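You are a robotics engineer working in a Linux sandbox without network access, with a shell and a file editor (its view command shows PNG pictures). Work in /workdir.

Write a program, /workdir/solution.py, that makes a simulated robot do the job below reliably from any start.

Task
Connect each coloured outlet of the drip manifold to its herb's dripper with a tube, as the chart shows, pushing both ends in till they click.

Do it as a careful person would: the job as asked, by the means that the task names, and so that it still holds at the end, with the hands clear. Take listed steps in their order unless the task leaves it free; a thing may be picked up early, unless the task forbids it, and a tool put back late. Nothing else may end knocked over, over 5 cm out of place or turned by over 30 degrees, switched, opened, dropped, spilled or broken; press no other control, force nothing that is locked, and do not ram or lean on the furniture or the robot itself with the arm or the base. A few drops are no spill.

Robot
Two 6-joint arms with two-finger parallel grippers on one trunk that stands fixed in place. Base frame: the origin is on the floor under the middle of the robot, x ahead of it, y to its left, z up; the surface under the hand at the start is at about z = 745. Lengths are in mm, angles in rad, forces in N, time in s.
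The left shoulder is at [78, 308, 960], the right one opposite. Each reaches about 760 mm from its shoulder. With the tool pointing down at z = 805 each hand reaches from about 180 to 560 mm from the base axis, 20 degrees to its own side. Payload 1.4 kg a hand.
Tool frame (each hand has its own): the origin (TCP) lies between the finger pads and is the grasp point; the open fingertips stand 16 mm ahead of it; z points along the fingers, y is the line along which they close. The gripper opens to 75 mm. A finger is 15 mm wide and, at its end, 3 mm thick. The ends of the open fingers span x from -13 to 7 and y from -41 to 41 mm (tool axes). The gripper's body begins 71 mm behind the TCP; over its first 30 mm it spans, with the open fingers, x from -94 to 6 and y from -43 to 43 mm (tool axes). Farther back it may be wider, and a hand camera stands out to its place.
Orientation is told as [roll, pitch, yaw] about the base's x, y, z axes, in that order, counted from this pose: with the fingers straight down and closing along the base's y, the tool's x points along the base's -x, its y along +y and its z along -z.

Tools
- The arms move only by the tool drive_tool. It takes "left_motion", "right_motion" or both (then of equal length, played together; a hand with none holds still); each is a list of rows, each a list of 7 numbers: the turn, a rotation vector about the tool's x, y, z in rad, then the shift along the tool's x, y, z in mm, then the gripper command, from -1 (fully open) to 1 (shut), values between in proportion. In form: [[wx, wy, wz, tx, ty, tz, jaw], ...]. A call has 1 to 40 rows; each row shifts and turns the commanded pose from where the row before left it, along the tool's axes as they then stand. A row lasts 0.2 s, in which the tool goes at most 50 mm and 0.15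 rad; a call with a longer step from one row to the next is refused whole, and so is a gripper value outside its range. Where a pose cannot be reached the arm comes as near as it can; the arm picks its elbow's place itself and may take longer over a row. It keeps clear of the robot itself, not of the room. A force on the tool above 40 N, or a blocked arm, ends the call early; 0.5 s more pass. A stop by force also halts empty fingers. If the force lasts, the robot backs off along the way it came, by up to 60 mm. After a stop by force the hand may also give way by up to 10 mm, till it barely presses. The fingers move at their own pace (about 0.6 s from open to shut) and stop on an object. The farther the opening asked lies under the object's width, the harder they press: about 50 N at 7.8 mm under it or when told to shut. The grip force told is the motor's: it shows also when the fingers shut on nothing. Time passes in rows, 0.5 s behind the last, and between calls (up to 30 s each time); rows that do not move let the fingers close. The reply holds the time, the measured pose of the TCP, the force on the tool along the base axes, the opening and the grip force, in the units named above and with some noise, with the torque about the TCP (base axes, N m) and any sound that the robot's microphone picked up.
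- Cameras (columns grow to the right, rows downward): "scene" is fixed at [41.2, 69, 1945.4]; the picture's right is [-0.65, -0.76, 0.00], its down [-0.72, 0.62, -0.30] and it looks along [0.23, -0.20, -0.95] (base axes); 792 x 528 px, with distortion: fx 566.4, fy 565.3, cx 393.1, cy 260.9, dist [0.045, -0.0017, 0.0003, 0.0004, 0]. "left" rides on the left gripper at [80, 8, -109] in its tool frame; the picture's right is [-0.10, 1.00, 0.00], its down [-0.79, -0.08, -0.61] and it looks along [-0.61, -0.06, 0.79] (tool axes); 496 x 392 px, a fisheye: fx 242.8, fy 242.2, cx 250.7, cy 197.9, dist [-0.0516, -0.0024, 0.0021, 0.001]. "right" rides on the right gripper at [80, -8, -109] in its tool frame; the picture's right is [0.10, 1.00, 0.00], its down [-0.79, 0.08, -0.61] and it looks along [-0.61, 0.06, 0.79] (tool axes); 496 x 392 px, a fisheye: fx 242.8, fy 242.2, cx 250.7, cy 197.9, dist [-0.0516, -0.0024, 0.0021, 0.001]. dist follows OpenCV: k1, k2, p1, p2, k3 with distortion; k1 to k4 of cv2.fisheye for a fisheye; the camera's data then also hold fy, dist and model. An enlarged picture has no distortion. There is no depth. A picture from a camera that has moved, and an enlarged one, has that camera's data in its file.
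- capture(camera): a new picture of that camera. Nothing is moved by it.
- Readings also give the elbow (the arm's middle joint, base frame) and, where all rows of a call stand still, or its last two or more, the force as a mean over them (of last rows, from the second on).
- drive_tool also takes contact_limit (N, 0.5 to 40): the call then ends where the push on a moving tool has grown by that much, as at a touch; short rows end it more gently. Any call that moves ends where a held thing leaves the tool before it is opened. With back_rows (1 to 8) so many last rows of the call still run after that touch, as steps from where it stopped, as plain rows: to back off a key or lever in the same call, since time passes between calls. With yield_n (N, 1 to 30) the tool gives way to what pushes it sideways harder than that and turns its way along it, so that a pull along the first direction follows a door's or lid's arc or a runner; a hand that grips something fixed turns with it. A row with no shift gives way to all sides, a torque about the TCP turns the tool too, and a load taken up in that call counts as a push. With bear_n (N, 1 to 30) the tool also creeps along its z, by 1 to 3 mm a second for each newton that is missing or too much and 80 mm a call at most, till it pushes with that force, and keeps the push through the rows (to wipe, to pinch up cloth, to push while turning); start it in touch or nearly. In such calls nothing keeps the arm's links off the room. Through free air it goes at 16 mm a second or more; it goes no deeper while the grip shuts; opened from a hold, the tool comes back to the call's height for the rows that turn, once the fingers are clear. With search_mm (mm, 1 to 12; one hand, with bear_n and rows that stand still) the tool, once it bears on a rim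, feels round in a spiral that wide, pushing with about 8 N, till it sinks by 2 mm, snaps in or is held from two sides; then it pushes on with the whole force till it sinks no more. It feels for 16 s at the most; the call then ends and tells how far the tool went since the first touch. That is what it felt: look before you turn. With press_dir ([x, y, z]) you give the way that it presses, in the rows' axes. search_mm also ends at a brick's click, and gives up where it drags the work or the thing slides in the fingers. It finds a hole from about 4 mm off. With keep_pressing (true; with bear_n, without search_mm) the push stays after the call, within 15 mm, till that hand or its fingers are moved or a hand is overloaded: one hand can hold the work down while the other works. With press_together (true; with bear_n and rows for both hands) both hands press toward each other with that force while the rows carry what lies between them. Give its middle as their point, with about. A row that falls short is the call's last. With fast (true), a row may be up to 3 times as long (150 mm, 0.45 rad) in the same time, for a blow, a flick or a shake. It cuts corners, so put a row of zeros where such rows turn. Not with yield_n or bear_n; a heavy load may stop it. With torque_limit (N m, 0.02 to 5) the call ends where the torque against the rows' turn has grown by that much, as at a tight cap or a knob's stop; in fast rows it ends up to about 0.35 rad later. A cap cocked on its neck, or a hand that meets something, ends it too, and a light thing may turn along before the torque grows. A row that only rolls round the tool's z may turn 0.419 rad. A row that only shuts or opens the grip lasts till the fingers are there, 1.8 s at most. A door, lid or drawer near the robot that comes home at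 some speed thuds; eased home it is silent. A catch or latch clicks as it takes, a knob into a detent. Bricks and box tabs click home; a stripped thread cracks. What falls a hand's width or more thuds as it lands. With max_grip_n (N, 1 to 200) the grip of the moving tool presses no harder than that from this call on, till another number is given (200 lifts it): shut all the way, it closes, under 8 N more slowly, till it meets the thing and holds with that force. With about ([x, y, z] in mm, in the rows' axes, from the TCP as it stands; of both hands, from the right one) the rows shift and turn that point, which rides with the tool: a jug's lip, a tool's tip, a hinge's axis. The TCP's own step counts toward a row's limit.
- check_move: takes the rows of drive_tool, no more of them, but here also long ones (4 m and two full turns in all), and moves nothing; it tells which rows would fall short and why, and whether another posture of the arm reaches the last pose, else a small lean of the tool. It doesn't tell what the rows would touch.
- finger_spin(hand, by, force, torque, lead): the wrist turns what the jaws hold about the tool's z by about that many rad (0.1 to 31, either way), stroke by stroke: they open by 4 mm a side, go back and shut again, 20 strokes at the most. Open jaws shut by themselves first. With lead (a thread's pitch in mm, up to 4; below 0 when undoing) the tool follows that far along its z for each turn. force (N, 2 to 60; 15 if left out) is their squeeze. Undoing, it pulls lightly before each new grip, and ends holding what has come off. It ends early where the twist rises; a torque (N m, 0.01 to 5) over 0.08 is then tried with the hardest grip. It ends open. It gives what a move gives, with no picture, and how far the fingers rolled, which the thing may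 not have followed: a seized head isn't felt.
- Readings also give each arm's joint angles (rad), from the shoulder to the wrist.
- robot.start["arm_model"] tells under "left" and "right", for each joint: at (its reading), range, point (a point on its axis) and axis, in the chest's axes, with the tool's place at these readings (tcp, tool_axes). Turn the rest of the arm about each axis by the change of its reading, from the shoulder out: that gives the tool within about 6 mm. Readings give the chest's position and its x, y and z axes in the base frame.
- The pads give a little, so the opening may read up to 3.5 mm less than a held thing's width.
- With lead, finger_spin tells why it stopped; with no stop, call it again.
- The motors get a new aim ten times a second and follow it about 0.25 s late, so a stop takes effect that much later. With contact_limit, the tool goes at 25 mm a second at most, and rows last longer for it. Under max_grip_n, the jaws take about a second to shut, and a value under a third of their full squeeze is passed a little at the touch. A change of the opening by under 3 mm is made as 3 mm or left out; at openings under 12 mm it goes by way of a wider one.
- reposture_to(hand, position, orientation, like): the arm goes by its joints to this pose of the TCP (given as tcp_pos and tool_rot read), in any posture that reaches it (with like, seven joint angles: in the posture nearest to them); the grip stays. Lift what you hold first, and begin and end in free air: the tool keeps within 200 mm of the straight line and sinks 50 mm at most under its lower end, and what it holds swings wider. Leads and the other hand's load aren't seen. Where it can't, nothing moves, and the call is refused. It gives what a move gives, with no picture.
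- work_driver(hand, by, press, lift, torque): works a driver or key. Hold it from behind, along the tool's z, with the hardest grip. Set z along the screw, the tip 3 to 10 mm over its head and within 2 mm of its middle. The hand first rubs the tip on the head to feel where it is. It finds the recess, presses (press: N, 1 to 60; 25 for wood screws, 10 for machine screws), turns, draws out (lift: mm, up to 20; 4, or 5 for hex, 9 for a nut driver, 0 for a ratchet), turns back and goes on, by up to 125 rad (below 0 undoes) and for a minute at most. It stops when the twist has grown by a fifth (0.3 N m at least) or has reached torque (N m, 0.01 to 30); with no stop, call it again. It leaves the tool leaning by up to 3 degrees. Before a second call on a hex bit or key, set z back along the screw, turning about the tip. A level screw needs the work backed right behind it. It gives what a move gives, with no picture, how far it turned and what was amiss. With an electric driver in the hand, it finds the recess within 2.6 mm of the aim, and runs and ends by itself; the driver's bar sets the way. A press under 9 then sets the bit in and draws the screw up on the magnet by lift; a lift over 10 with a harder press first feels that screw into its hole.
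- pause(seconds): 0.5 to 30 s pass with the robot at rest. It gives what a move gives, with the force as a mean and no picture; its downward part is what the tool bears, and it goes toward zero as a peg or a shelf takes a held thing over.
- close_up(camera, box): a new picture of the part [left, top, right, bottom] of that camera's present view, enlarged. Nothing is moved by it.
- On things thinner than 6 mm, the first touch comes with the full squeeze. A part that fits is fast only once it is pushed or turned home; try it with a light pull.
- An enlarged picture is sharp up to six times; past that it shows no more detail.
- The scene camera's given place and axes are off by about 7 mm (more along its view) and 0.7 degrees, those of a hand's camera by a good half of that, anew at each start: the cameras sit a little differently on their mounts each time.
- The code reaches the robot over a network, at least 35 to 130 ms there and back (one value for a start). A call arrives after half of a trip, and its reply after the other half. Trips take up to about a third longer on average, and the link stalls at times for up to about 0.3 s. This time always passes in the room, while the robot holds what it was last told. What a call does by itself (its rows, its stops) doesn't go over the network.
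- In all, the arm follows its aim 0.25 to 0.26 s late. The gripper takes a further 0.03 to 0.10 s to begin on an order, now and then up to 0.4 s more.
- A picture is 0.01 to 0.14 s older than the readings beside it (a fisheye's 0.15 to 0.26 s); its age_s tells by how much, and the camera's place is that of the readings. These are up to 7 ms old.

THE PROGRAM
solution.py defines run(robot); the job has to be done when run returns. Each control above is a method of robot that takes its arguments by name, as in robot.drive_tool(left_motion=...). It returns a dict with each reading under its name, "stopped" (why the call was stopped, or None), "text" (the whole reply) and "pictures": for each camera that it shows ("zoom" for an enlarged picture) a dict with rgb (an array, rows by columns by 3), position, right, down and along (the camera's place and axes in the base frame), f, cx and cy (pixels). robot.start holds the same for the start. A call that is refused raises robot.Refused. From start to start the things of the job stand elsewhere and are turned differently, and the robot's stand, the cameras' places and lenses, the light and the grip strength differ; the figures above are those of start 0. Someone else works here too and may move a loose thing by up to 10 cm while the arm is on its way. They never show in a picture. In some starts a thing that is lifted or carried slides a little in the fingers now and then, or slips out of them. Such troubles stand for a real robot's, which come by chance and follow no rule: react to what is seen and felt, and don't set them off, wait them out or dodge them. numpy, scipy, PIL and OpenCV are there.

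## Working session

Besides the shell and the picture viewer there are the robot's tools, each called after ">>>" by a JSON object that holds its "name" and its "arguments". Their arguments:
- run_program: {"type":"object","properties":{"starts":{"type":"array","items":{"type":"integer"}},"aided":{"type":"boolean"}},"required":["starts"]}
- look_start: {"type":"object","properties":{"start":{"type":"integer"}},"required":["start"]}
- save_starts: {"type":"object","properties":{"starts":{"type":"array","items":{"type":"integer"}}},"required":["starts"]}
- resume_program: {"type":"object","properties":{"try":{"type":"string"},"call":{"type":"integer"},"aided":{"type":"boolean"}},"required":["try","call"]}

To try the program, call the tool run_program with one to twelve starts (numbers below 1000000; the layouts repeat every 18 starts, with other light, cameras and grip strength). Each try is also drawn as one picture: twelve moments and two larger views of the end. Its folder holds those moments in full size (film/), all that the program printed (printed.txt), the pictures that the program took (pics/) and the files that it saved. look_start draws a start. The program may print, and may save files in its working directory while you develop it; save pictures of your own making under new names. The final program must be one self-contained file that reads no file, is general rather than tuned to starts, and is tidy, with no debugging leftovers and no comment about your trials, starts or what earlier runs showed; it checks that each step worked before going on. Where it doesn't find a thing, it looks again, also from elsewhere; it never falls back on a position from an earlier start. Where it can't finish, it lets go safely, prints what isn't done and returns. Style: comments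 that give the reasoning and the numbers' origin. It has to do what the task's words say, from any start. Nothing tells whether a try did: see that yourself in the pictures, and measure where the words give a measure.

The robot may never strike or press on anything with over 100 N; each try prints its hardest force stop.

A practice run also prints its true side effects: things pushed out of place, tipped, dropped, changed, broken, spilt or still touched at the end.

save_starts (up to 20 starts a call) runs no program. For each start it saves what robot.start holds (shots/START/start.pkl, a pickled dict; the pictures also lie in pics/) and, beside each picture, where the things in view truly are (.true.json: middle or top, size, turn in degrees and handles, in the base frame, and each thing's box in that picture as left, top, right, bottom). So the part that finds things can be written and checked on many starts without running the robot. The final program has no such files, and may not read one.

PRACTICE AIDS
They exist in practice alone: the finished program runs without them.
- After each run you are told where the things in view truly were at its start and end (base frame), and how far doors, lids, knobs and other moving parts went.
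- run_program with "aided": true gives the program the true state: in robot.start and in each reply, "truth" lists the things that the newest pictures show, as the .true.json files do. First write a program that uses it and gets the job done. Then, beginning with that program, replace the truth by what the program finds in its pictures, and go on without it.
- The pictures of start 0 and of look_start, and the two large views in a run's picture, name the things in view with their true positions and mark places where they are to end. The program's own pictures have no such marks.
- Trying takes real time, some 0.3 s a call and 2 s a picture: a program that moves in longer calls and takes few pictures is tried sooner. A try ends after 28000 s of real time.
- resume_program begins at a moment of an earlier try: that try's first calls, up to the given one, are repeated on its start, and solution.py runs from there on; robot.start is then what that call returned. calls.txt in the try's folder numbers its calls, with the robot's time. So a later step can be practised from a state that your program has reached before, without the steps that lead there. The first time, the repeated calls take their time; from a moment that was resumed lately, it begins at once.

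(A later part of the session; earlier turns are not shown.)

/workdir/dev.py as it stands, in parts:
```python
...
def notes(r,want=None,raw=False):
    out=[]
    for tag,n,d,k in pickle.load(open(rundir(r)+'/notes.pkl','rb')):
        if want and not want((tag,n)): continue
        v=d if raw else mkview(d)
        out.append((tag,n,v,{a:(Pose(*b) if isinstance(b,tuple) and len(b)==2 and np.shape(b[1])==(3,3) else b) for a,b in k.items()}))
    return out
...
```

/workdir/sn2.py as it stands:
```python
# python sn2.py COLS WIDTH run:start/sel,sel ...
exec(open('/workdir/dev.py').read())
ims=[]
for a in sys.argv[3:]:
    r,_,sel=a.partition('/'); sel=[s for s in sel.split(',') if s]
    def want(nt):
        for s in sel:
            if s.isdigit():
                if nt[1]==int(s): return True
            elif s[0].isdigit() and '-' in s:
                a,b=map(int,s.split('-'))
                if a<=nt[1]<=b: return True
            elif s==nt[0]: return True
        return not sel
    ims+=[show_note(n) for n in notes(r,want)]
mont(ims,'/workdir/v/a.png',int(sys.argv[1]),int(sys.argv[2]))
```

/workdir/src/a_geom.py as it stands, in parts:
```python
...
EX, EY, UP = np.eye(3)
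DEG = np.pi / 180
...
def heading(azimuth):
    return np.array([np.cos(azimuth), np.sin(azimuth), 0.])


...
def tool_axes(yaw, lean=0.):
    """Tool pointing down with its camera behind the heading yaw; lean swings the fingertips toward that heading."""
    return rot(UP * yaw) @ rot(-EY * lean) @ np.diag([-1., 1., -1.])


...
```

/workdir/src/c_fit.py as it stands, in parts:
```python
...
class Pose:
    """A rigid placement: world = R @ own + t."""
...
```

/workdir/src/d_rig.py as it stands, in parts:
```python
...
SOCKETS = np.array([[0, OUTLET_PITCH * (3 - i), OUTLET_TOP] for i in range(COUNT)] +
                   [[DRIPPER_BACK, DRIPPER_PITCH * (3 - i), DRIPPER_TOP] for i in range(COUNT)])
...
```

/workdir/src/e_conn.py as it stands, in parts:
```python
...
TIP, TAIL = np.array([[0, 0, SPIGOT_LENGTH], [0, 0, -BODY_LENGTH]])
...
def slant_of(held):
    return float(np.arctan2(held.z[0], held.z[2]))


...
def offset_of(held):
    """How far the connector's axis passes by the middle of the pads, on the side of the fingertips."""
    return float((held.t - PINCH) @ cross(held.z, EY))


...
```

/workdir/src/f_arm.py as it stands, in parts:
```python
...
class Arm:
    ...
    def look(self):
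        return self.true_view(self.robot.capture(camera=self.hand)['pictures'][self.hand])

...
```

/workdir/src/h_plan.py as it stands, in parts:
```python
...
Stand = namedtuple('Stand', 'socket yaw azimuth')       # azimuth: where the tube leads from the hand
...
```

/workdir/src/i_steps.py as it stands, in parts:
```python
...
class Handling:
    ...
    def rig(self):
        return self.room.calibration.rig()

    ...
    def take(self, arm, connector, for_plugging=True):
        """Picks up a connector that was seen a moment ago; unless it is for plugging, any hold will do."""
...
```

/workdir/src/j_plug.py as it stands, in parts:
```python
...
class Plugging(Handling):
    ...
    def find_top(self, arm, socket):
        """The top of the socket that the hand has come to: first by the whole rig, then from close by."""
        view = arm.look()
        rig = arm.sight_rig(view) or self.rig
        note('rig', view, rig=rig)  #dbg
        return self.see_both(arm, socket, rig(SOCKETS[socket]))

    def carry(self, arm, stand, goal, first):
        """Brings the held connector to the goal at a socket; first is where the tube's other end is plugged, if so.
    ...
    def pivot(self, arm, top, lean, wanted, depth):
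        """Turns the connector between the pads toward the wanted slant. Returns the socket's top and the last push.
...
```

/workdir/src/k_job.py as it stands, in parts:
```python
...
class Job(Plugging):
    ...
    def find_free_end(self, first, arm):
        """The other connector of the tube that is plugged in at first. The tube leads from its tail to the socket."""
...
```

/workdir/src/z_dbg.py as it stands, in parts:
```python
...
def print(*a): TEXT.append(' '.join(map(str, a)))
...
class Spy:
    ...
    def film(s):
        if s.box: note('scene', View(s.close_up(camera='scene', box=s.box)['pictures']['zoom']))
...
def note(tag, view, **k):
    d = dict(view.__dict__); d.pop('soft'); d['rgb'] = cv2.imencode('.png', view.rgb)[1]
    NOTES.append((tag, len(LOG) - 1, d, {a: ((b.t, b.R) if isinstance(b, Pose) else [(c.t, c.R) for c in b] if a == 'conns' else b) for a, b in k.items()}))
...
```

View /workdir/v/a.png

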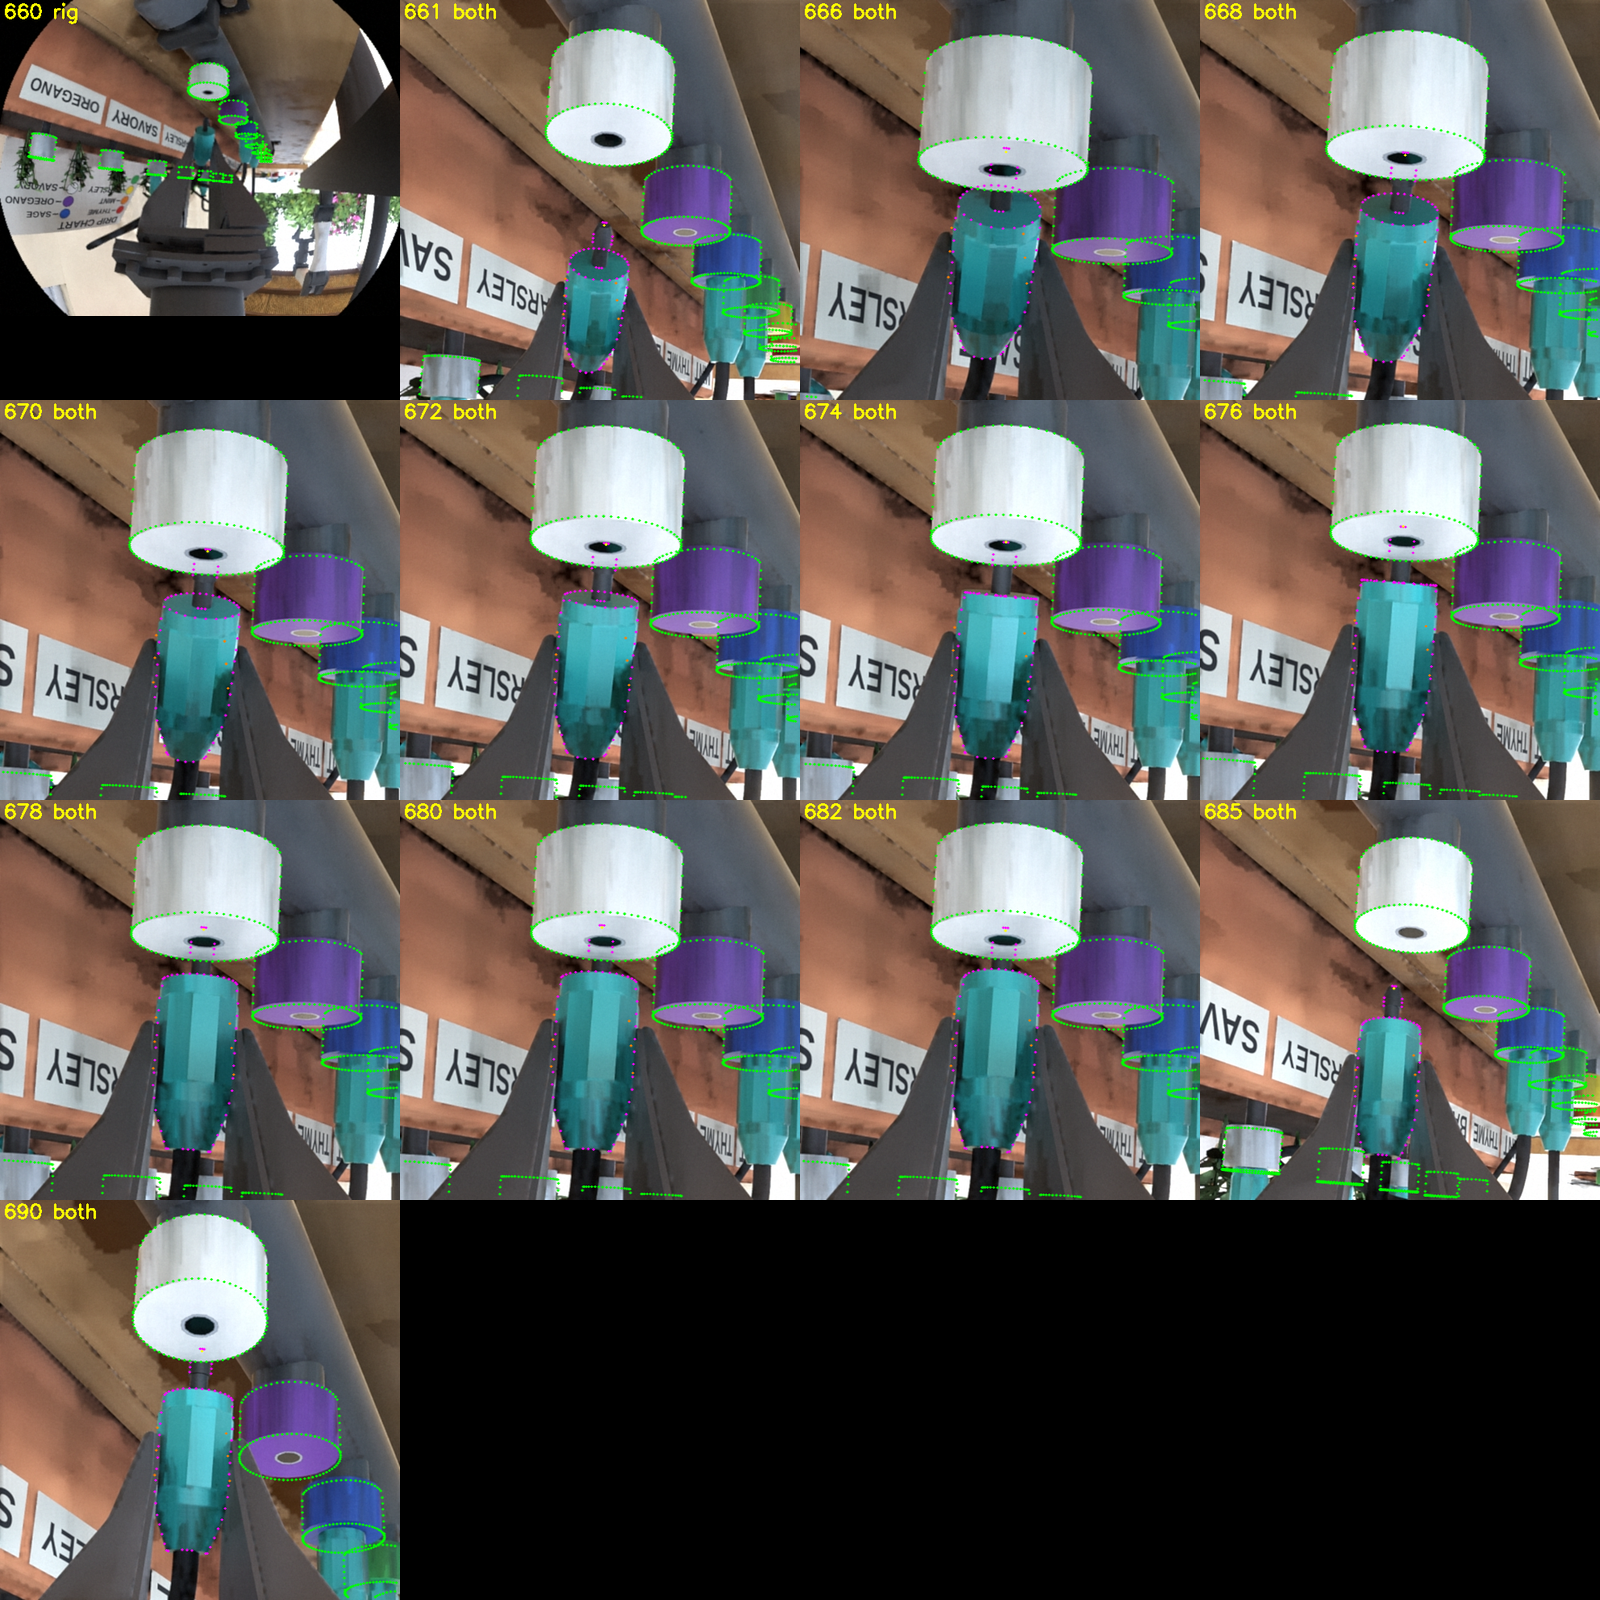

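```bash
cd /workdir; cat > t51.py <<'EOF'
import re,sys,glob,numpy as np
for d in sys.argv[1:]:
  for f in sorted(glob.glob(f'runs/{d}*/dbg.txt')):
    print(f); held=None; steps=[]; carry=''
    for l in open(f):
        if 'carry' in l: carry=' '.join(l.split()[1:])
        m=re.search(r'pivot push ([\d.]+) short (\S+) tilt (\S+)/(\S+) off \[(.*?)\] give ([\d.]+) \((.*), (.*)\)',l)
        if m: steps.append((float(m[1]),float(m[2]),float(m[3]),max(float(m[7]),float(m[8])),np.array(m[5].split(),float),'L' if float(m[7])>float(m[8]) else 'R',float(m[6]))); continue
        if 'left the tool' in l and steps: print(f'{carry[:44]:44s} {steps[0][5]} s{held[0]:.0f} o{held[2]:.1f} w{held[4]} LOST',[s[0] for s in steps]); steps=[]
        m=re.search(r'held slant (\S+) lat \S+ face \[(.*?)\] over (\S+) q (\S+) tilt \S+ w (\S+)',l)
        if m:
            s=float(m[1]); t=np.array(m[2].split(),float)[::2]; a=np.radians(s); off=(t-[-1,8])@[-np.cos(a),np.sin(a)]; new=(s,t,float(m[3]),off,m[5])
            if steps:
                dd=np.radians(s-held[0]); Q=np.array([[np.cos(dd),np.sin(dd)],[-np.sin(dd),np.cos(dd)]]); c=np.linalg.solve(np.eye(2)-Q+1e-6*np.eye(2),t-Q@held[1])
                print(f'{carry[:44]:44s} {steps[0][5]} s{held[0]:3.0f}>{s:3.0f} o{held[2]:.1f}>{new[2]:.1f} f{held[3]:4.1f}>{off:4.1f} w{held[4]}>{m[5]} c({c[0]:5.1f},{c[1]:5.1f}) F{max(x[0] for x in steps):.1f} N{np.mean([x[3] for x in steps]):.1f} z{np.mean([x[4][2] for x in steps]):4.1f} n{len(steps)} g{steps[0][6]}')
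            held=new; steps=[]
EOF
python t51.py 033 034
```

```text
runs/033_start13/dbg.txt
runs/033_start2/dbg.txt
runs/034_start0/dbg.txt
0 yaw -100 az -100 lean 37 n=53              L s 77> 13 o18.0>19.2 f 2.9>-0.2 w12.7>12.7 c(  0.3, 10.9) F3.6 N5.0 z-0.3 n6 g4.8
0 yaw -100 az -100 lean 37 n=53              L s 13> 24 o19.2>19.3 f-0.2>-2.0 w12.7>13.0 c( -3.4, -1.4) F2.6 N5.7 z 0.3 n5 g5.2
0 yaw -40 az -40 lean 27 n=180 need 118      R s62 o15.2 w12.7 LOST [1.0, 2.1, 2.9, 3.7]
11 yaw 92 az 92 lean 45 n=221 need 110       R s 93> 24 o17.2>18.6 f 1.2>-0.4 w13.0>12.7 c( -0.4,  9.8) F2.7 N4.6 z-0.2 n6 g3.7
4 yaw -70 az -100 lean 38 n=268              R s 77> 16 o16.8>19.6 f 2.6> 0.8 w13.0>12.7 c( -1.6, 11.2) F2.8 N4.6 z 0.1 n5 g3.4
6 yaw 72 az 92 lean 37 n=323 need 80         R s 77> 20 o16.9>17.8 f 0.6> 1.6 w13.0>12.7 c( -2.5,  8.1) F4.6 N5.8 z 0.3 n7 g3.4
0 yaw 80 az 80 lean 37 n=391                 R s76 o14.9 w13.0 LOST [1.0, 1.8, 2.6, 3.5, 4.4, 5.0, 5.4]
13 yaw -100 az -100 lean 45 n=478            R s 95> 31 o14.6>14.6 f-0.4> 1.7 w13.0>13.0 c( -2.7,  7.2) F4.5 N4.8 z-0.1 n8 g3.9
13 yaw -100 az -100 lean 45 n=478            R s 31> 19 o14.6>16.5 f 1.7> 4.8 w13.0>13.0 c(-15.3, -1.5) F3.9 N6.2 z 0.1 n5 g4.8
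6 yaw 63 az 43 lean 45 n=558 need 122        R s 93> 39 o16.2>17.3 f 0.9> 5.3 w13.0>12.7 c( -5.9,  7.2) F3.2 N4.7 z 0.2 n6 g3.0
6 yaw 63 az 43 lean 45 n=558 need 122        R s39 o17.3 w12.7 LOST [1.0]
6 yaw 63 az 43 lean 45 n=656 need 122        R s92 o16.5 w13.0 LOST [1.0, 1.4, 1.6, 2.2, 3.2]
6 yaw 63 az 43 lean 45 n=749 need 122        R s 93> 38 o16.0>19.8 f 1.0> 9.5 w13.0>12.4 c(-11.2,  7.9) F3.2 N4.2 z 0.3 n6 g3.0
6 yaw 63 az 43 lean 45 n=860 need 122        R s 97> 39 o16.1>19.2 f 0.9> 8.9 w13.0>12.7 c( -9.8,  7.9) F3.8 N4.6 z 0.0 n7 g3.0
13 yaw 72 az 92 lean 35 n=913 need 114       R s 75> 28 o16.2>16.1 f-1.6> 1.4 w13.0>13.0 c( -3.9,  5.5) F4.3 N4.6 z 0.3 n7 g4.3
runs/034_start13/dbg.txt
3 yaw 110 az 105 lean 37 n=45                R s 77> 18 o14.8>19.8 f 5.2> 3.5 w12.6>12.6 c( -3.2, 13.0) F3.3 N5.3 z-0.6 n7 g5.3
4 yaw 51 az 51 lean 38 n=245 need 140        R s 77> 25 o15.8>16.8 f-1.2> 2.0 w12.6>12.6 c( -4.6,  6.6) F4.9 N5.8 z-0.0 n8 g6.0
0 yaw 40 az 40 lean 36 n=297                 L s 76> 13 o15.1>19.0 f 3.9> 1.3 w12.6>12.6 c( -2.0, 12.4) F4.6 N5.6 z-0.3 n6 g4.2
5 yaw 47 az 47 lean 45 n=360 need 128        R s 88> 15 o17.1>14.8 f-1.5>-3.1 w12.9>12.6 c(  1.3,  7.3) F4.2 N5.0 z 0.3 n10 g5.6
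0 yaw 40 az 40 lean 45 n=418                 L s 92> 18 o16.6>19.8 f 2.9>-0.5 w12.6>12.6 c( -0.3, 11.8) F4.7 N5.7 z 0.0 n7 g3.4
6 yaw 42 az 42 lean 45 n=520 need 118        R s 95> 21 o18.9>20.4 f 1.2> 0.8 w12.6>12.6 c( -1.3,  9.2) F5.1 N5.8 z 0.3 n9 g5.8
0 yaw 40 az 40 lean 35 n=576                 L s 75> 10 o13.4>19.0 f 4.2> 4.7 w12.6>12.6 c( -5.2, 11.2) F4.9 N5.8 z-0.1 n7 g4.3
0 yaw -11 az -11 lean 26 n=638 need 93       L s 67> 26 o16.4>16.7 f 0.9> 3.0 w12.6>12.6 c( -3.5,  6.4) F6.4 N5.8 z-0.0 n12 g7.2
6 yaw -40 az -40 lean 45 n=694               R s 84>  9 o16.7>16.5 f 0.6>-3.7 w12.6>12.6 c(  1.6, 10.3) F4.2 N5.6 z 0.3 n6 g4.0
12 yaw 131 az -169 lean 26 n=754 need 152    R s 63> 23 o16.3>17.3 f 2.3> 0.3 w12.6>12.6 c( -0.1, 11.2) F2.9 N5.1 z-0.3 n6 g5.7
7 yaw 100 az 105 lean 39 n=810               L s 87> 16 o14.2>15.1 f 1.9>-0.2 w12.6>12.6 c( -0.0,  9.7) F5.1 N5.8 z 0.3 n9 g4.5
1 yaw 57 az 47 lean 29 n=868 need 125        L s 59> 23 o16.3>16.9 f 0.5> 2.6 w12.6>12.9 c( -3.9,  5.9) F5.5 N6.3 z-0.3 n6 g4.0
13 yaw 0 az -65 lean 45 n=921                R s 95> 25 o15.6>14.1 f-1.1> 1.6 w12.6>12.9 c( -2.4,  5.7) F5.1 N4.4 z-5.9 n9 g5.0
13 yaw 0 az -65 lean 45 n=921                R s 25>  4 o14.1>13.9 f 1.6> 2.0 w12.9>12.6 c( -0.6,  6.9) F3.9 N6.0 z-0.9 n6 g6.3
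5 yaw -46 az -46 lean 34 n=997 need 127      R s 63> 32 o17.3>17.1 f-1.8> 0.7 w12.6>12.9 c( -4.3,  4.6) F6.3 N6.2 z-0.1 n8 g4.8
runs/034_start7/dbg.txt
0 yaw 80 az 80 lean 44 n=43                  R s 84> 31 o14.9>19.3 f 3.4> 7.4 w12.9>12.8 c( -7.4,  9.7) F4.8 N5.9 z-0.1 n6 g4.4
9 yaw 120 az 125 lean 29 n=115               R s 70> 18 o16.4>20.2 f 3.5> 4.4 w13.0>12.8 c( -4.8, 10.2) F3.3 N5.5 z-0.3 n6 g4.7
7 yaw -89 az -89 lean 41 n=179 need 110      L s 77> 18 o15.1>15.1 f 0.9>-1.1 w12.8>12.8 c(  0.5,  9.3) F4.3 N5.0 z-0.4 n7 g4.3
7 yaw -89 az -89 lean 41 n=179 need 110      L s 18> 24 o15.1>16.0 f-1.1>-1.0 w12.8>12.8 c(  7.4,  5.3) F3.7 N7.0 z-0.1 n7 g5.3
7 yaw -89 az -89 lean 41 n=179 need 110      L s 24> 22 o16.0>14.8 f-1.0>-2.4 w12.8>12.8 c( 45.7, 33.6) F1.3 N7.7 z 0.1 n2 g5.2
7 yaw -89 az -89 lean 41 n=179 need 110      L s 22> 22 o14.8>14.3 f-2.4>-3.1 w12.8>12.8 c(-57.5,-22.5) F2.3 N7.1 z 0.4 n5 g5.3
7 yaw -89 az -89 lean 28 n=233 need 110      L s 24> 23 o15.5>14.9 f-1.7>-2.7 w12.8>12.8 c( 71.5, 49.8) F1.0 N6.8 z 0.2 n1 g5.2
7 yaw -89 az -89 lean 28 n=233 need 110      L s 23> 24 o14.9>14.8 f-2.7>-2.5 w12.8>12.8 c( -3.2, 20.6) F2.5 N7.3 z 0.2 n6 g5.3
7 yaw -89 az -89 lean 28 n=233 need 110      L s 24> 24 o14.8>14.6 f-2.5>-2.5 w12.8>12.8 c(-31.0, 20.4) F1.0 N6.9 z 0.2 n1 g5.3
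7 yaw -89 az -89 lean 28 n=233 need 110      L s 24> 24 o14.6>14.7 f-2.5>-2.5 w12.8>12.8 c( 35.9, -8.3) F1.0 N6.5 z 0.7 n1 g5.3
1 yaw -19 az -19 lean 28 n=276 need 96       L s 26> 25 o15.8>15.8 f 0.2>-0.3 w12.8>12.8 c( 28.7, 56.7) F1.0 N6.5 z 0.8 n1 g6.0
1 yaw -19 az -19 lean 28 n=276 need 96       L s 25> 25 o15.8>15.7 f-0.3>-0.2 w12.8>12.8 c(-13.2, 22.1) F1.0 N7.0 z 0.0 n1 g6.0
1 yaw -19 az -19 lean 28 n=276 need 96       L s 25> 26 o15.7>15.9 f-0.2> 0.4 w12.8>12.8 c( 43.9, 51.0) F1.0 N7.4 z 0.3 n1 g6.0
1 yaw -19 az -19 lean 28 n=312 need 96       L s 26> 26 o15.1>15.7 f-0.1> 0.6 w12.8>12.8 c(108.7, 44.9) F1.0 N6.6 z 0.4 n1 g6.0
0 yaw 80 az 80 lean 45 n=1128                R s 92> 37 o14.0>20.7 f 4.4>10.3 w12.9>12.8 c( -9.8, 11.7) F1.7 N5.1 z 0.4 n5 g4.3
1 yaw 80 az 80 lean 45 n=1218                R s 93> 97 o13.4>12.6 f 4.4> 6.2 w13.0>13.0 c( 25.3, 18.0) F1.0 N6.0 z-0.5 n3 g3.7
1 yaw 80 az 80 lean 45 n=1218                R s 97> 99 o12.6>13.1 f 6.2> 4.0 w13.0>13.0 c(-54.4,  1.8) F1.0 N5.6 z-0.5 n3 g3.8
1 yaw 80 az 80 lean 45 n=1218                R s 99>105 o13.1>12.5 f 4.0> 3.7 w13.0>12.9 c( -2.8, 15.2) F1.0 N6.3 z-0.1 n4 g3.7
1 yaw 80 az 80 lean 45 n=1218                R s105>107 o12.5>11.8 f 3.7> 3.8 w12.9>12.8 c(  4.8, 22.0) F1.0 N4.9 z 0.2 n4 g3.8
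2 yaw 80 az 80 lean 45 n=1277                R s107 o12.1 w12.8 LOST [1.0, 1.1, 1.9, 2.9, 4.0, 5.2, 6.0]
```

```bash
cd /workdir; cat > b2.py <<'EOF'
LIGHT_GRIP, MOST_PUSH, WATCH = 3, 8, False
OVERHANG = 19.5
def holds_well(held, slack=0.): return True
def body(J,arm,robot):
    J.room.pairs=[(o,7+d) for o,d in enumerate([1,0,4,2,3,6,5])]; J.room.filled={3,9,4,10,11}; J.laid[11]=-113*DEG; J.held=None
    c=J.find_free_end(11,arm); J.take(arm,c)
    stand=Stand(6,63*DEG,43*DEG); R=tool_axes(stand.yaw,45*DEG)
    J.carry(arm, stand, Pose(J.rig(SOCKETS[6]) + 18 * heading(stand.yaw) + 14 * UP - R @ J.held(TIP), R), 11)
    top=J.find_top(arm,6)
    try:
        for _ in range(2):
            J.pivot(arm,top,45*DEG if slant_of(J.held)>60*DEG else 28*DEG,20*DEG,5.5); print('offset',offset_of(J.held))
            note('full',arm.look())
            if slant_of(J.held)<30*DEG: break
    except Trouble as t: print(t)
    robot.film()
EOF
python res.py 34:0 641 b2.py
```

```text
(no output)
```

>>> {"name": "resume_program", "arguments": {"try": "034_start0", "call": 641}}

```text
start 0: the program ran to its end; ended at 1008 s after 43 calls; force stops 2, the hardest at 40 N; side effects: none; picture: runs/037_start0/film.png
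truly, at the start (base frame, mm): drip tube middle [465.0, 140.0, 749.0]; tube connector middle [311.0, 96.0, 752.0], turned -74.0 degrees; tube connector middle [619.0, 182.0, 752.0], turned -75.0 degrees; drip tube middle [449.0, -487.0, 749.0]; tube connector middle [289.0, -492.0, 752.0], turned -88.0 degrees; tube connector middle [609.0, -481.0, 752.0], turned -88.0 degrees; drip tube middle [371.0, 148.0, 749.0]; tube connector middle [212.0, 133.0, 752.0], turned -85.0 degrees; tube connector middle [528.0, 179.0, 752.0], turned -77.0 degrees; drip tube middle [449.0, -537.0, 749.0]; tube connector middle [290.0, -554.0, 752.0], turned -84.0 degrees; tube connector middle [609.0, -520.0, 752.0], turned -84.0 degrees; drip tube middle [478.0, 215.0, 749.0]; tube connector middle [318.0, 202.0, 752.0], turned -85.0 degrees; tube connector middle [637.0, 227.0, 752.0], turned -85.0 degrees; drip tube middle [446.0, -629.0, 749.0]
truly, at the end (base frame, mm): drip tube middle [347.0, -151.0, 872.0]; tube connector middle [280.0, -200.0, 807.0], turned -13.0 degrees; tube connector middle [470.0, -161.0, 825.0], turned -114.0 degrees; drip tube middle [449.0, -487.0, 749.0]; tube connector middle [289.0, -495.0, 752.0], turned -85.0 degrees; tube connector middle [609.0, -481.0, 752.0], turned -88.0 degrees; drip tube middle [344.0, -338.0, 850.0]; tube connector middle [385.0, -274.0, 855.0], turned -99.0 degrees; tube connector middle [239.0, -348.0, 760.0], turned 95.0 degrees; drip tube middle [449.0, -533.0, 749.0]; tube connector middle [290.0, -553.0, 752.0], turned -79.0 degrees; tube connector middle [609.0, -520.0, 752.0], turned -84.0 degrees; drip tube middle [478.0, 215.0, 749.0]; tube connector middle [318.0, 204.0, 752.0], turned -88.0 degrees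; tube connector middle [638.0, 226.0, 752.0], turned -86.0 degrees; drip tube middle [364.0, -234.0, 864.0]
```

```bash
cd /workdir; cat runs/037_start0/dbg.txt; python sn2.py 2 800 37:0/full,scene
```

```text
  candidates [(3.9, 338, -321, 7), (2.6, -1, -356, 7), (1.6, -2, -297, 7), (0.0, 17, -275, 6), (2.6, 338, -283, 7)]
  grasp slant 92 twist -0 roll 0 lean 32 open 23 back 20
  rest q 1.02 tilt 62 az -112 [  19.2 -266.1   11.4] None
  grasp slant 92 twist -0 roll 0 lean 30 open 23 back 20
  rest q 0.90 tilt 62 az -112 [  19.9 -265.1   11.8] None
  rest q 0.70 tilt 62 az -112 [  19.7 -266.2   12.3] None
  miss -0.1 [-0.1  1.1 -0.8] [-0.6  0.   0.5]
  held slant 91.9 lat -0.1 face [18.1  0.9  6.3] over 19.2 q 0.66 tilt 62.3 w 13.0 None
  carry 6 yaw 63 az 43 lean 45 n=656 need 122
  held slant 91.7 lat 0.1 face [18.5  1.3  6.3] over 19.6 q 0.87 tilt 47.0 w 13.0 None
     socket q 0.85 [-1.4 -1.2  0.7] tip [19.5  0.8 11.9]
  pivot push 1.0 short 0.2 tilt 33/-18 off [ 0.  -1.  -0.5] give 2.9 (0.1, 4.4)
  pivot push 1.1 short 0.6 tilt 21/-18 off [ 0.  -0.1 -0.9] give 2.9 (0.2, 4.6)
  pivot push 1.3 short 1.6 tilt 10/-18 off [0.  0.9 0.5] give 2.9 (0.1, 4.9)
  pivot push 1.8 short 3.6 tilt 3/-18 off [0.  0.5 0.8] give 2.9 (0.1, 4.8)
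  pivot push 3.1 short 1.2 tilt -9/-18 off [0.  0.3 1.1] give 3.0 (0.0, 3.8)
  pivot push 3.5 short 1.7 tilt -15/-18 off [-0. -0.  1.] give 3.0 (0.1, 4.2)
  pivot push 4.0 short 1.2 tilt -16/-18 off [ 0.  -0.2  0.4] give 3.0 (0.1, 3.9)
  held slant 42.5 lat 0.8 face [ 8.7  1.4 25.6] over 19.6 q 0.77 tilt 3.0 w 13.0 None
     socket q 0.85 [-2.6 -1.5  1. ] tip [17.  -2.8  7.9]
offset 4.737161016427391
  pivot push 1.0 short 6.5 tilt 13/-12 off [-0.   0.5  1. ] give 3.6 (0.0, 5.6)
  pivot push 2.8 short 5.0 tilt 9/-12 off [-0.   0.5  0.6] give 3.6 (0.0, 5.4)
  pivot push 4.2 short 4.0 tilt 3/-12 off [-0.   0.2 -0.2] give 3.6 (0.2, 5.9)
     # 683 ['stopped=stopped in row 3 (right hand): the held thing left the tool; the commanded pose is now the measured one']
stopped in row 3 (right hand): the held thing left the tool; the commanded pose is now the measured one
```

```bash
cd /workdir; python - <<'EOF'
exec(open('/workdir/dev.py').read())
print([n for t,n,v,k in notes('34:7',lambda x:x[0]=='scene',raw=True)])
print([n for t,n,v,k in notes('34:7',lambda x:x[0]=='zone',raw=True)])
EOF
python sn2.py 4 420 34:7/158,360,364,368,372,434,438,494,498,591,595,648,710,758,847,900
```

```text
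[49, 69, 72, 76, 121, 137, 182, 230, 235, 273, 279, 306, 309, 315, 328, 340, 345, 350, 351, 388, 475, 524, 566, 630, 685, 737, 783, 877, 940, 981, 982, 1005, 1060, 1135, 1151, 1155, 1225, 1274, 1283, 1299, 1300]
[15, 30, 89, 95, 159, 360, 363, 368, 371, 375, 377, 380, 394, 398, 404, 406, 411, 415, 419, 437, 441, 445, 449, 454, 457, 495, 499, 504, 507, 510, 513, 531, 535, 539, 543, 547, 592, 596, 600, 602, 605, 608, 612, 649, 651, 654, 659, 661, 665, 668, 711, 715, 718, 759, 763, 848, 852, 855, 901, 905, 910, 913, 916, 918, 921, 966, 1011, 1017, 1066, 1071, 1077, 1080, 1085, 1089, 1092, 1097, 1102, 1105, 1168, 1174]
```

```bash
cd /workdir && ls && wc -l src/*.py && cat mk.sh && cat exp.py
```

```text
__pycache__
b1.py
b2.py
dev.py
exp.py
exp_body.py
exp_job.py
exp_lay.py
held2.pkl
held_cases.pkl
lg.sh
mk.sh
mont.py
old
pics
res.py
runs
shots
sn.py
sn2.py
solution.py
src
start0
t1.py
t10.py
t11.py
t12.py
t13.py
t14.py
t15.py
t16.py
t17.py
t18.py
t19.py
t2.py
t20.py
t21.py
t22.py
t23.py
t24.py
t25.py
t26.py
t3.py
t30.py
t31.py
t32.py
t33.py
t34.py
t35.py
t36.py
t37.py
t38.py
t39.py
t4.py
t40.py
t41.py
t42.py
t43.py
t44.py
t45.py
t46.py
t5.py
t50.py
t51.py
t6.py
t7.py
t8.py
t9.py
v
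x1.py
   134 src/a_geom.py
    74 src/b_cam.py
   104 src/c_fit.py
   140 src/d_rig.py
   323 src/e_conn.py
   255 src/f_arm.py
   134 src/g_room.py
   315 src/h_plan.py
   218 src/i_steps.py
   258 src/j_plug.py
   281 src/k_job.py
    78 src/z_dbg.py
  2314 total
cd /workdir; cat src/[a-y]_*.py src/z_dbg.py exp.py > solution.py; python -m py_compile solution.py
MAX_TROUBLES=8
M=[1,0,4,2,3,6,5]
def run(robot):
    robot=Spy(robot); J=None
    try:
        J=robot.job=Job(robot); J.survey(); J.room.pairs=[(o,7+d) for o,d in enumerate(M)]
        J.connect_all()
        if J.working: J.park(J.working)
        robot.film()
    except Enough: pass
    finally: say('END', J.room and len(J.room.filled), 'cpu', round(_time.process_time())); save_log()
```

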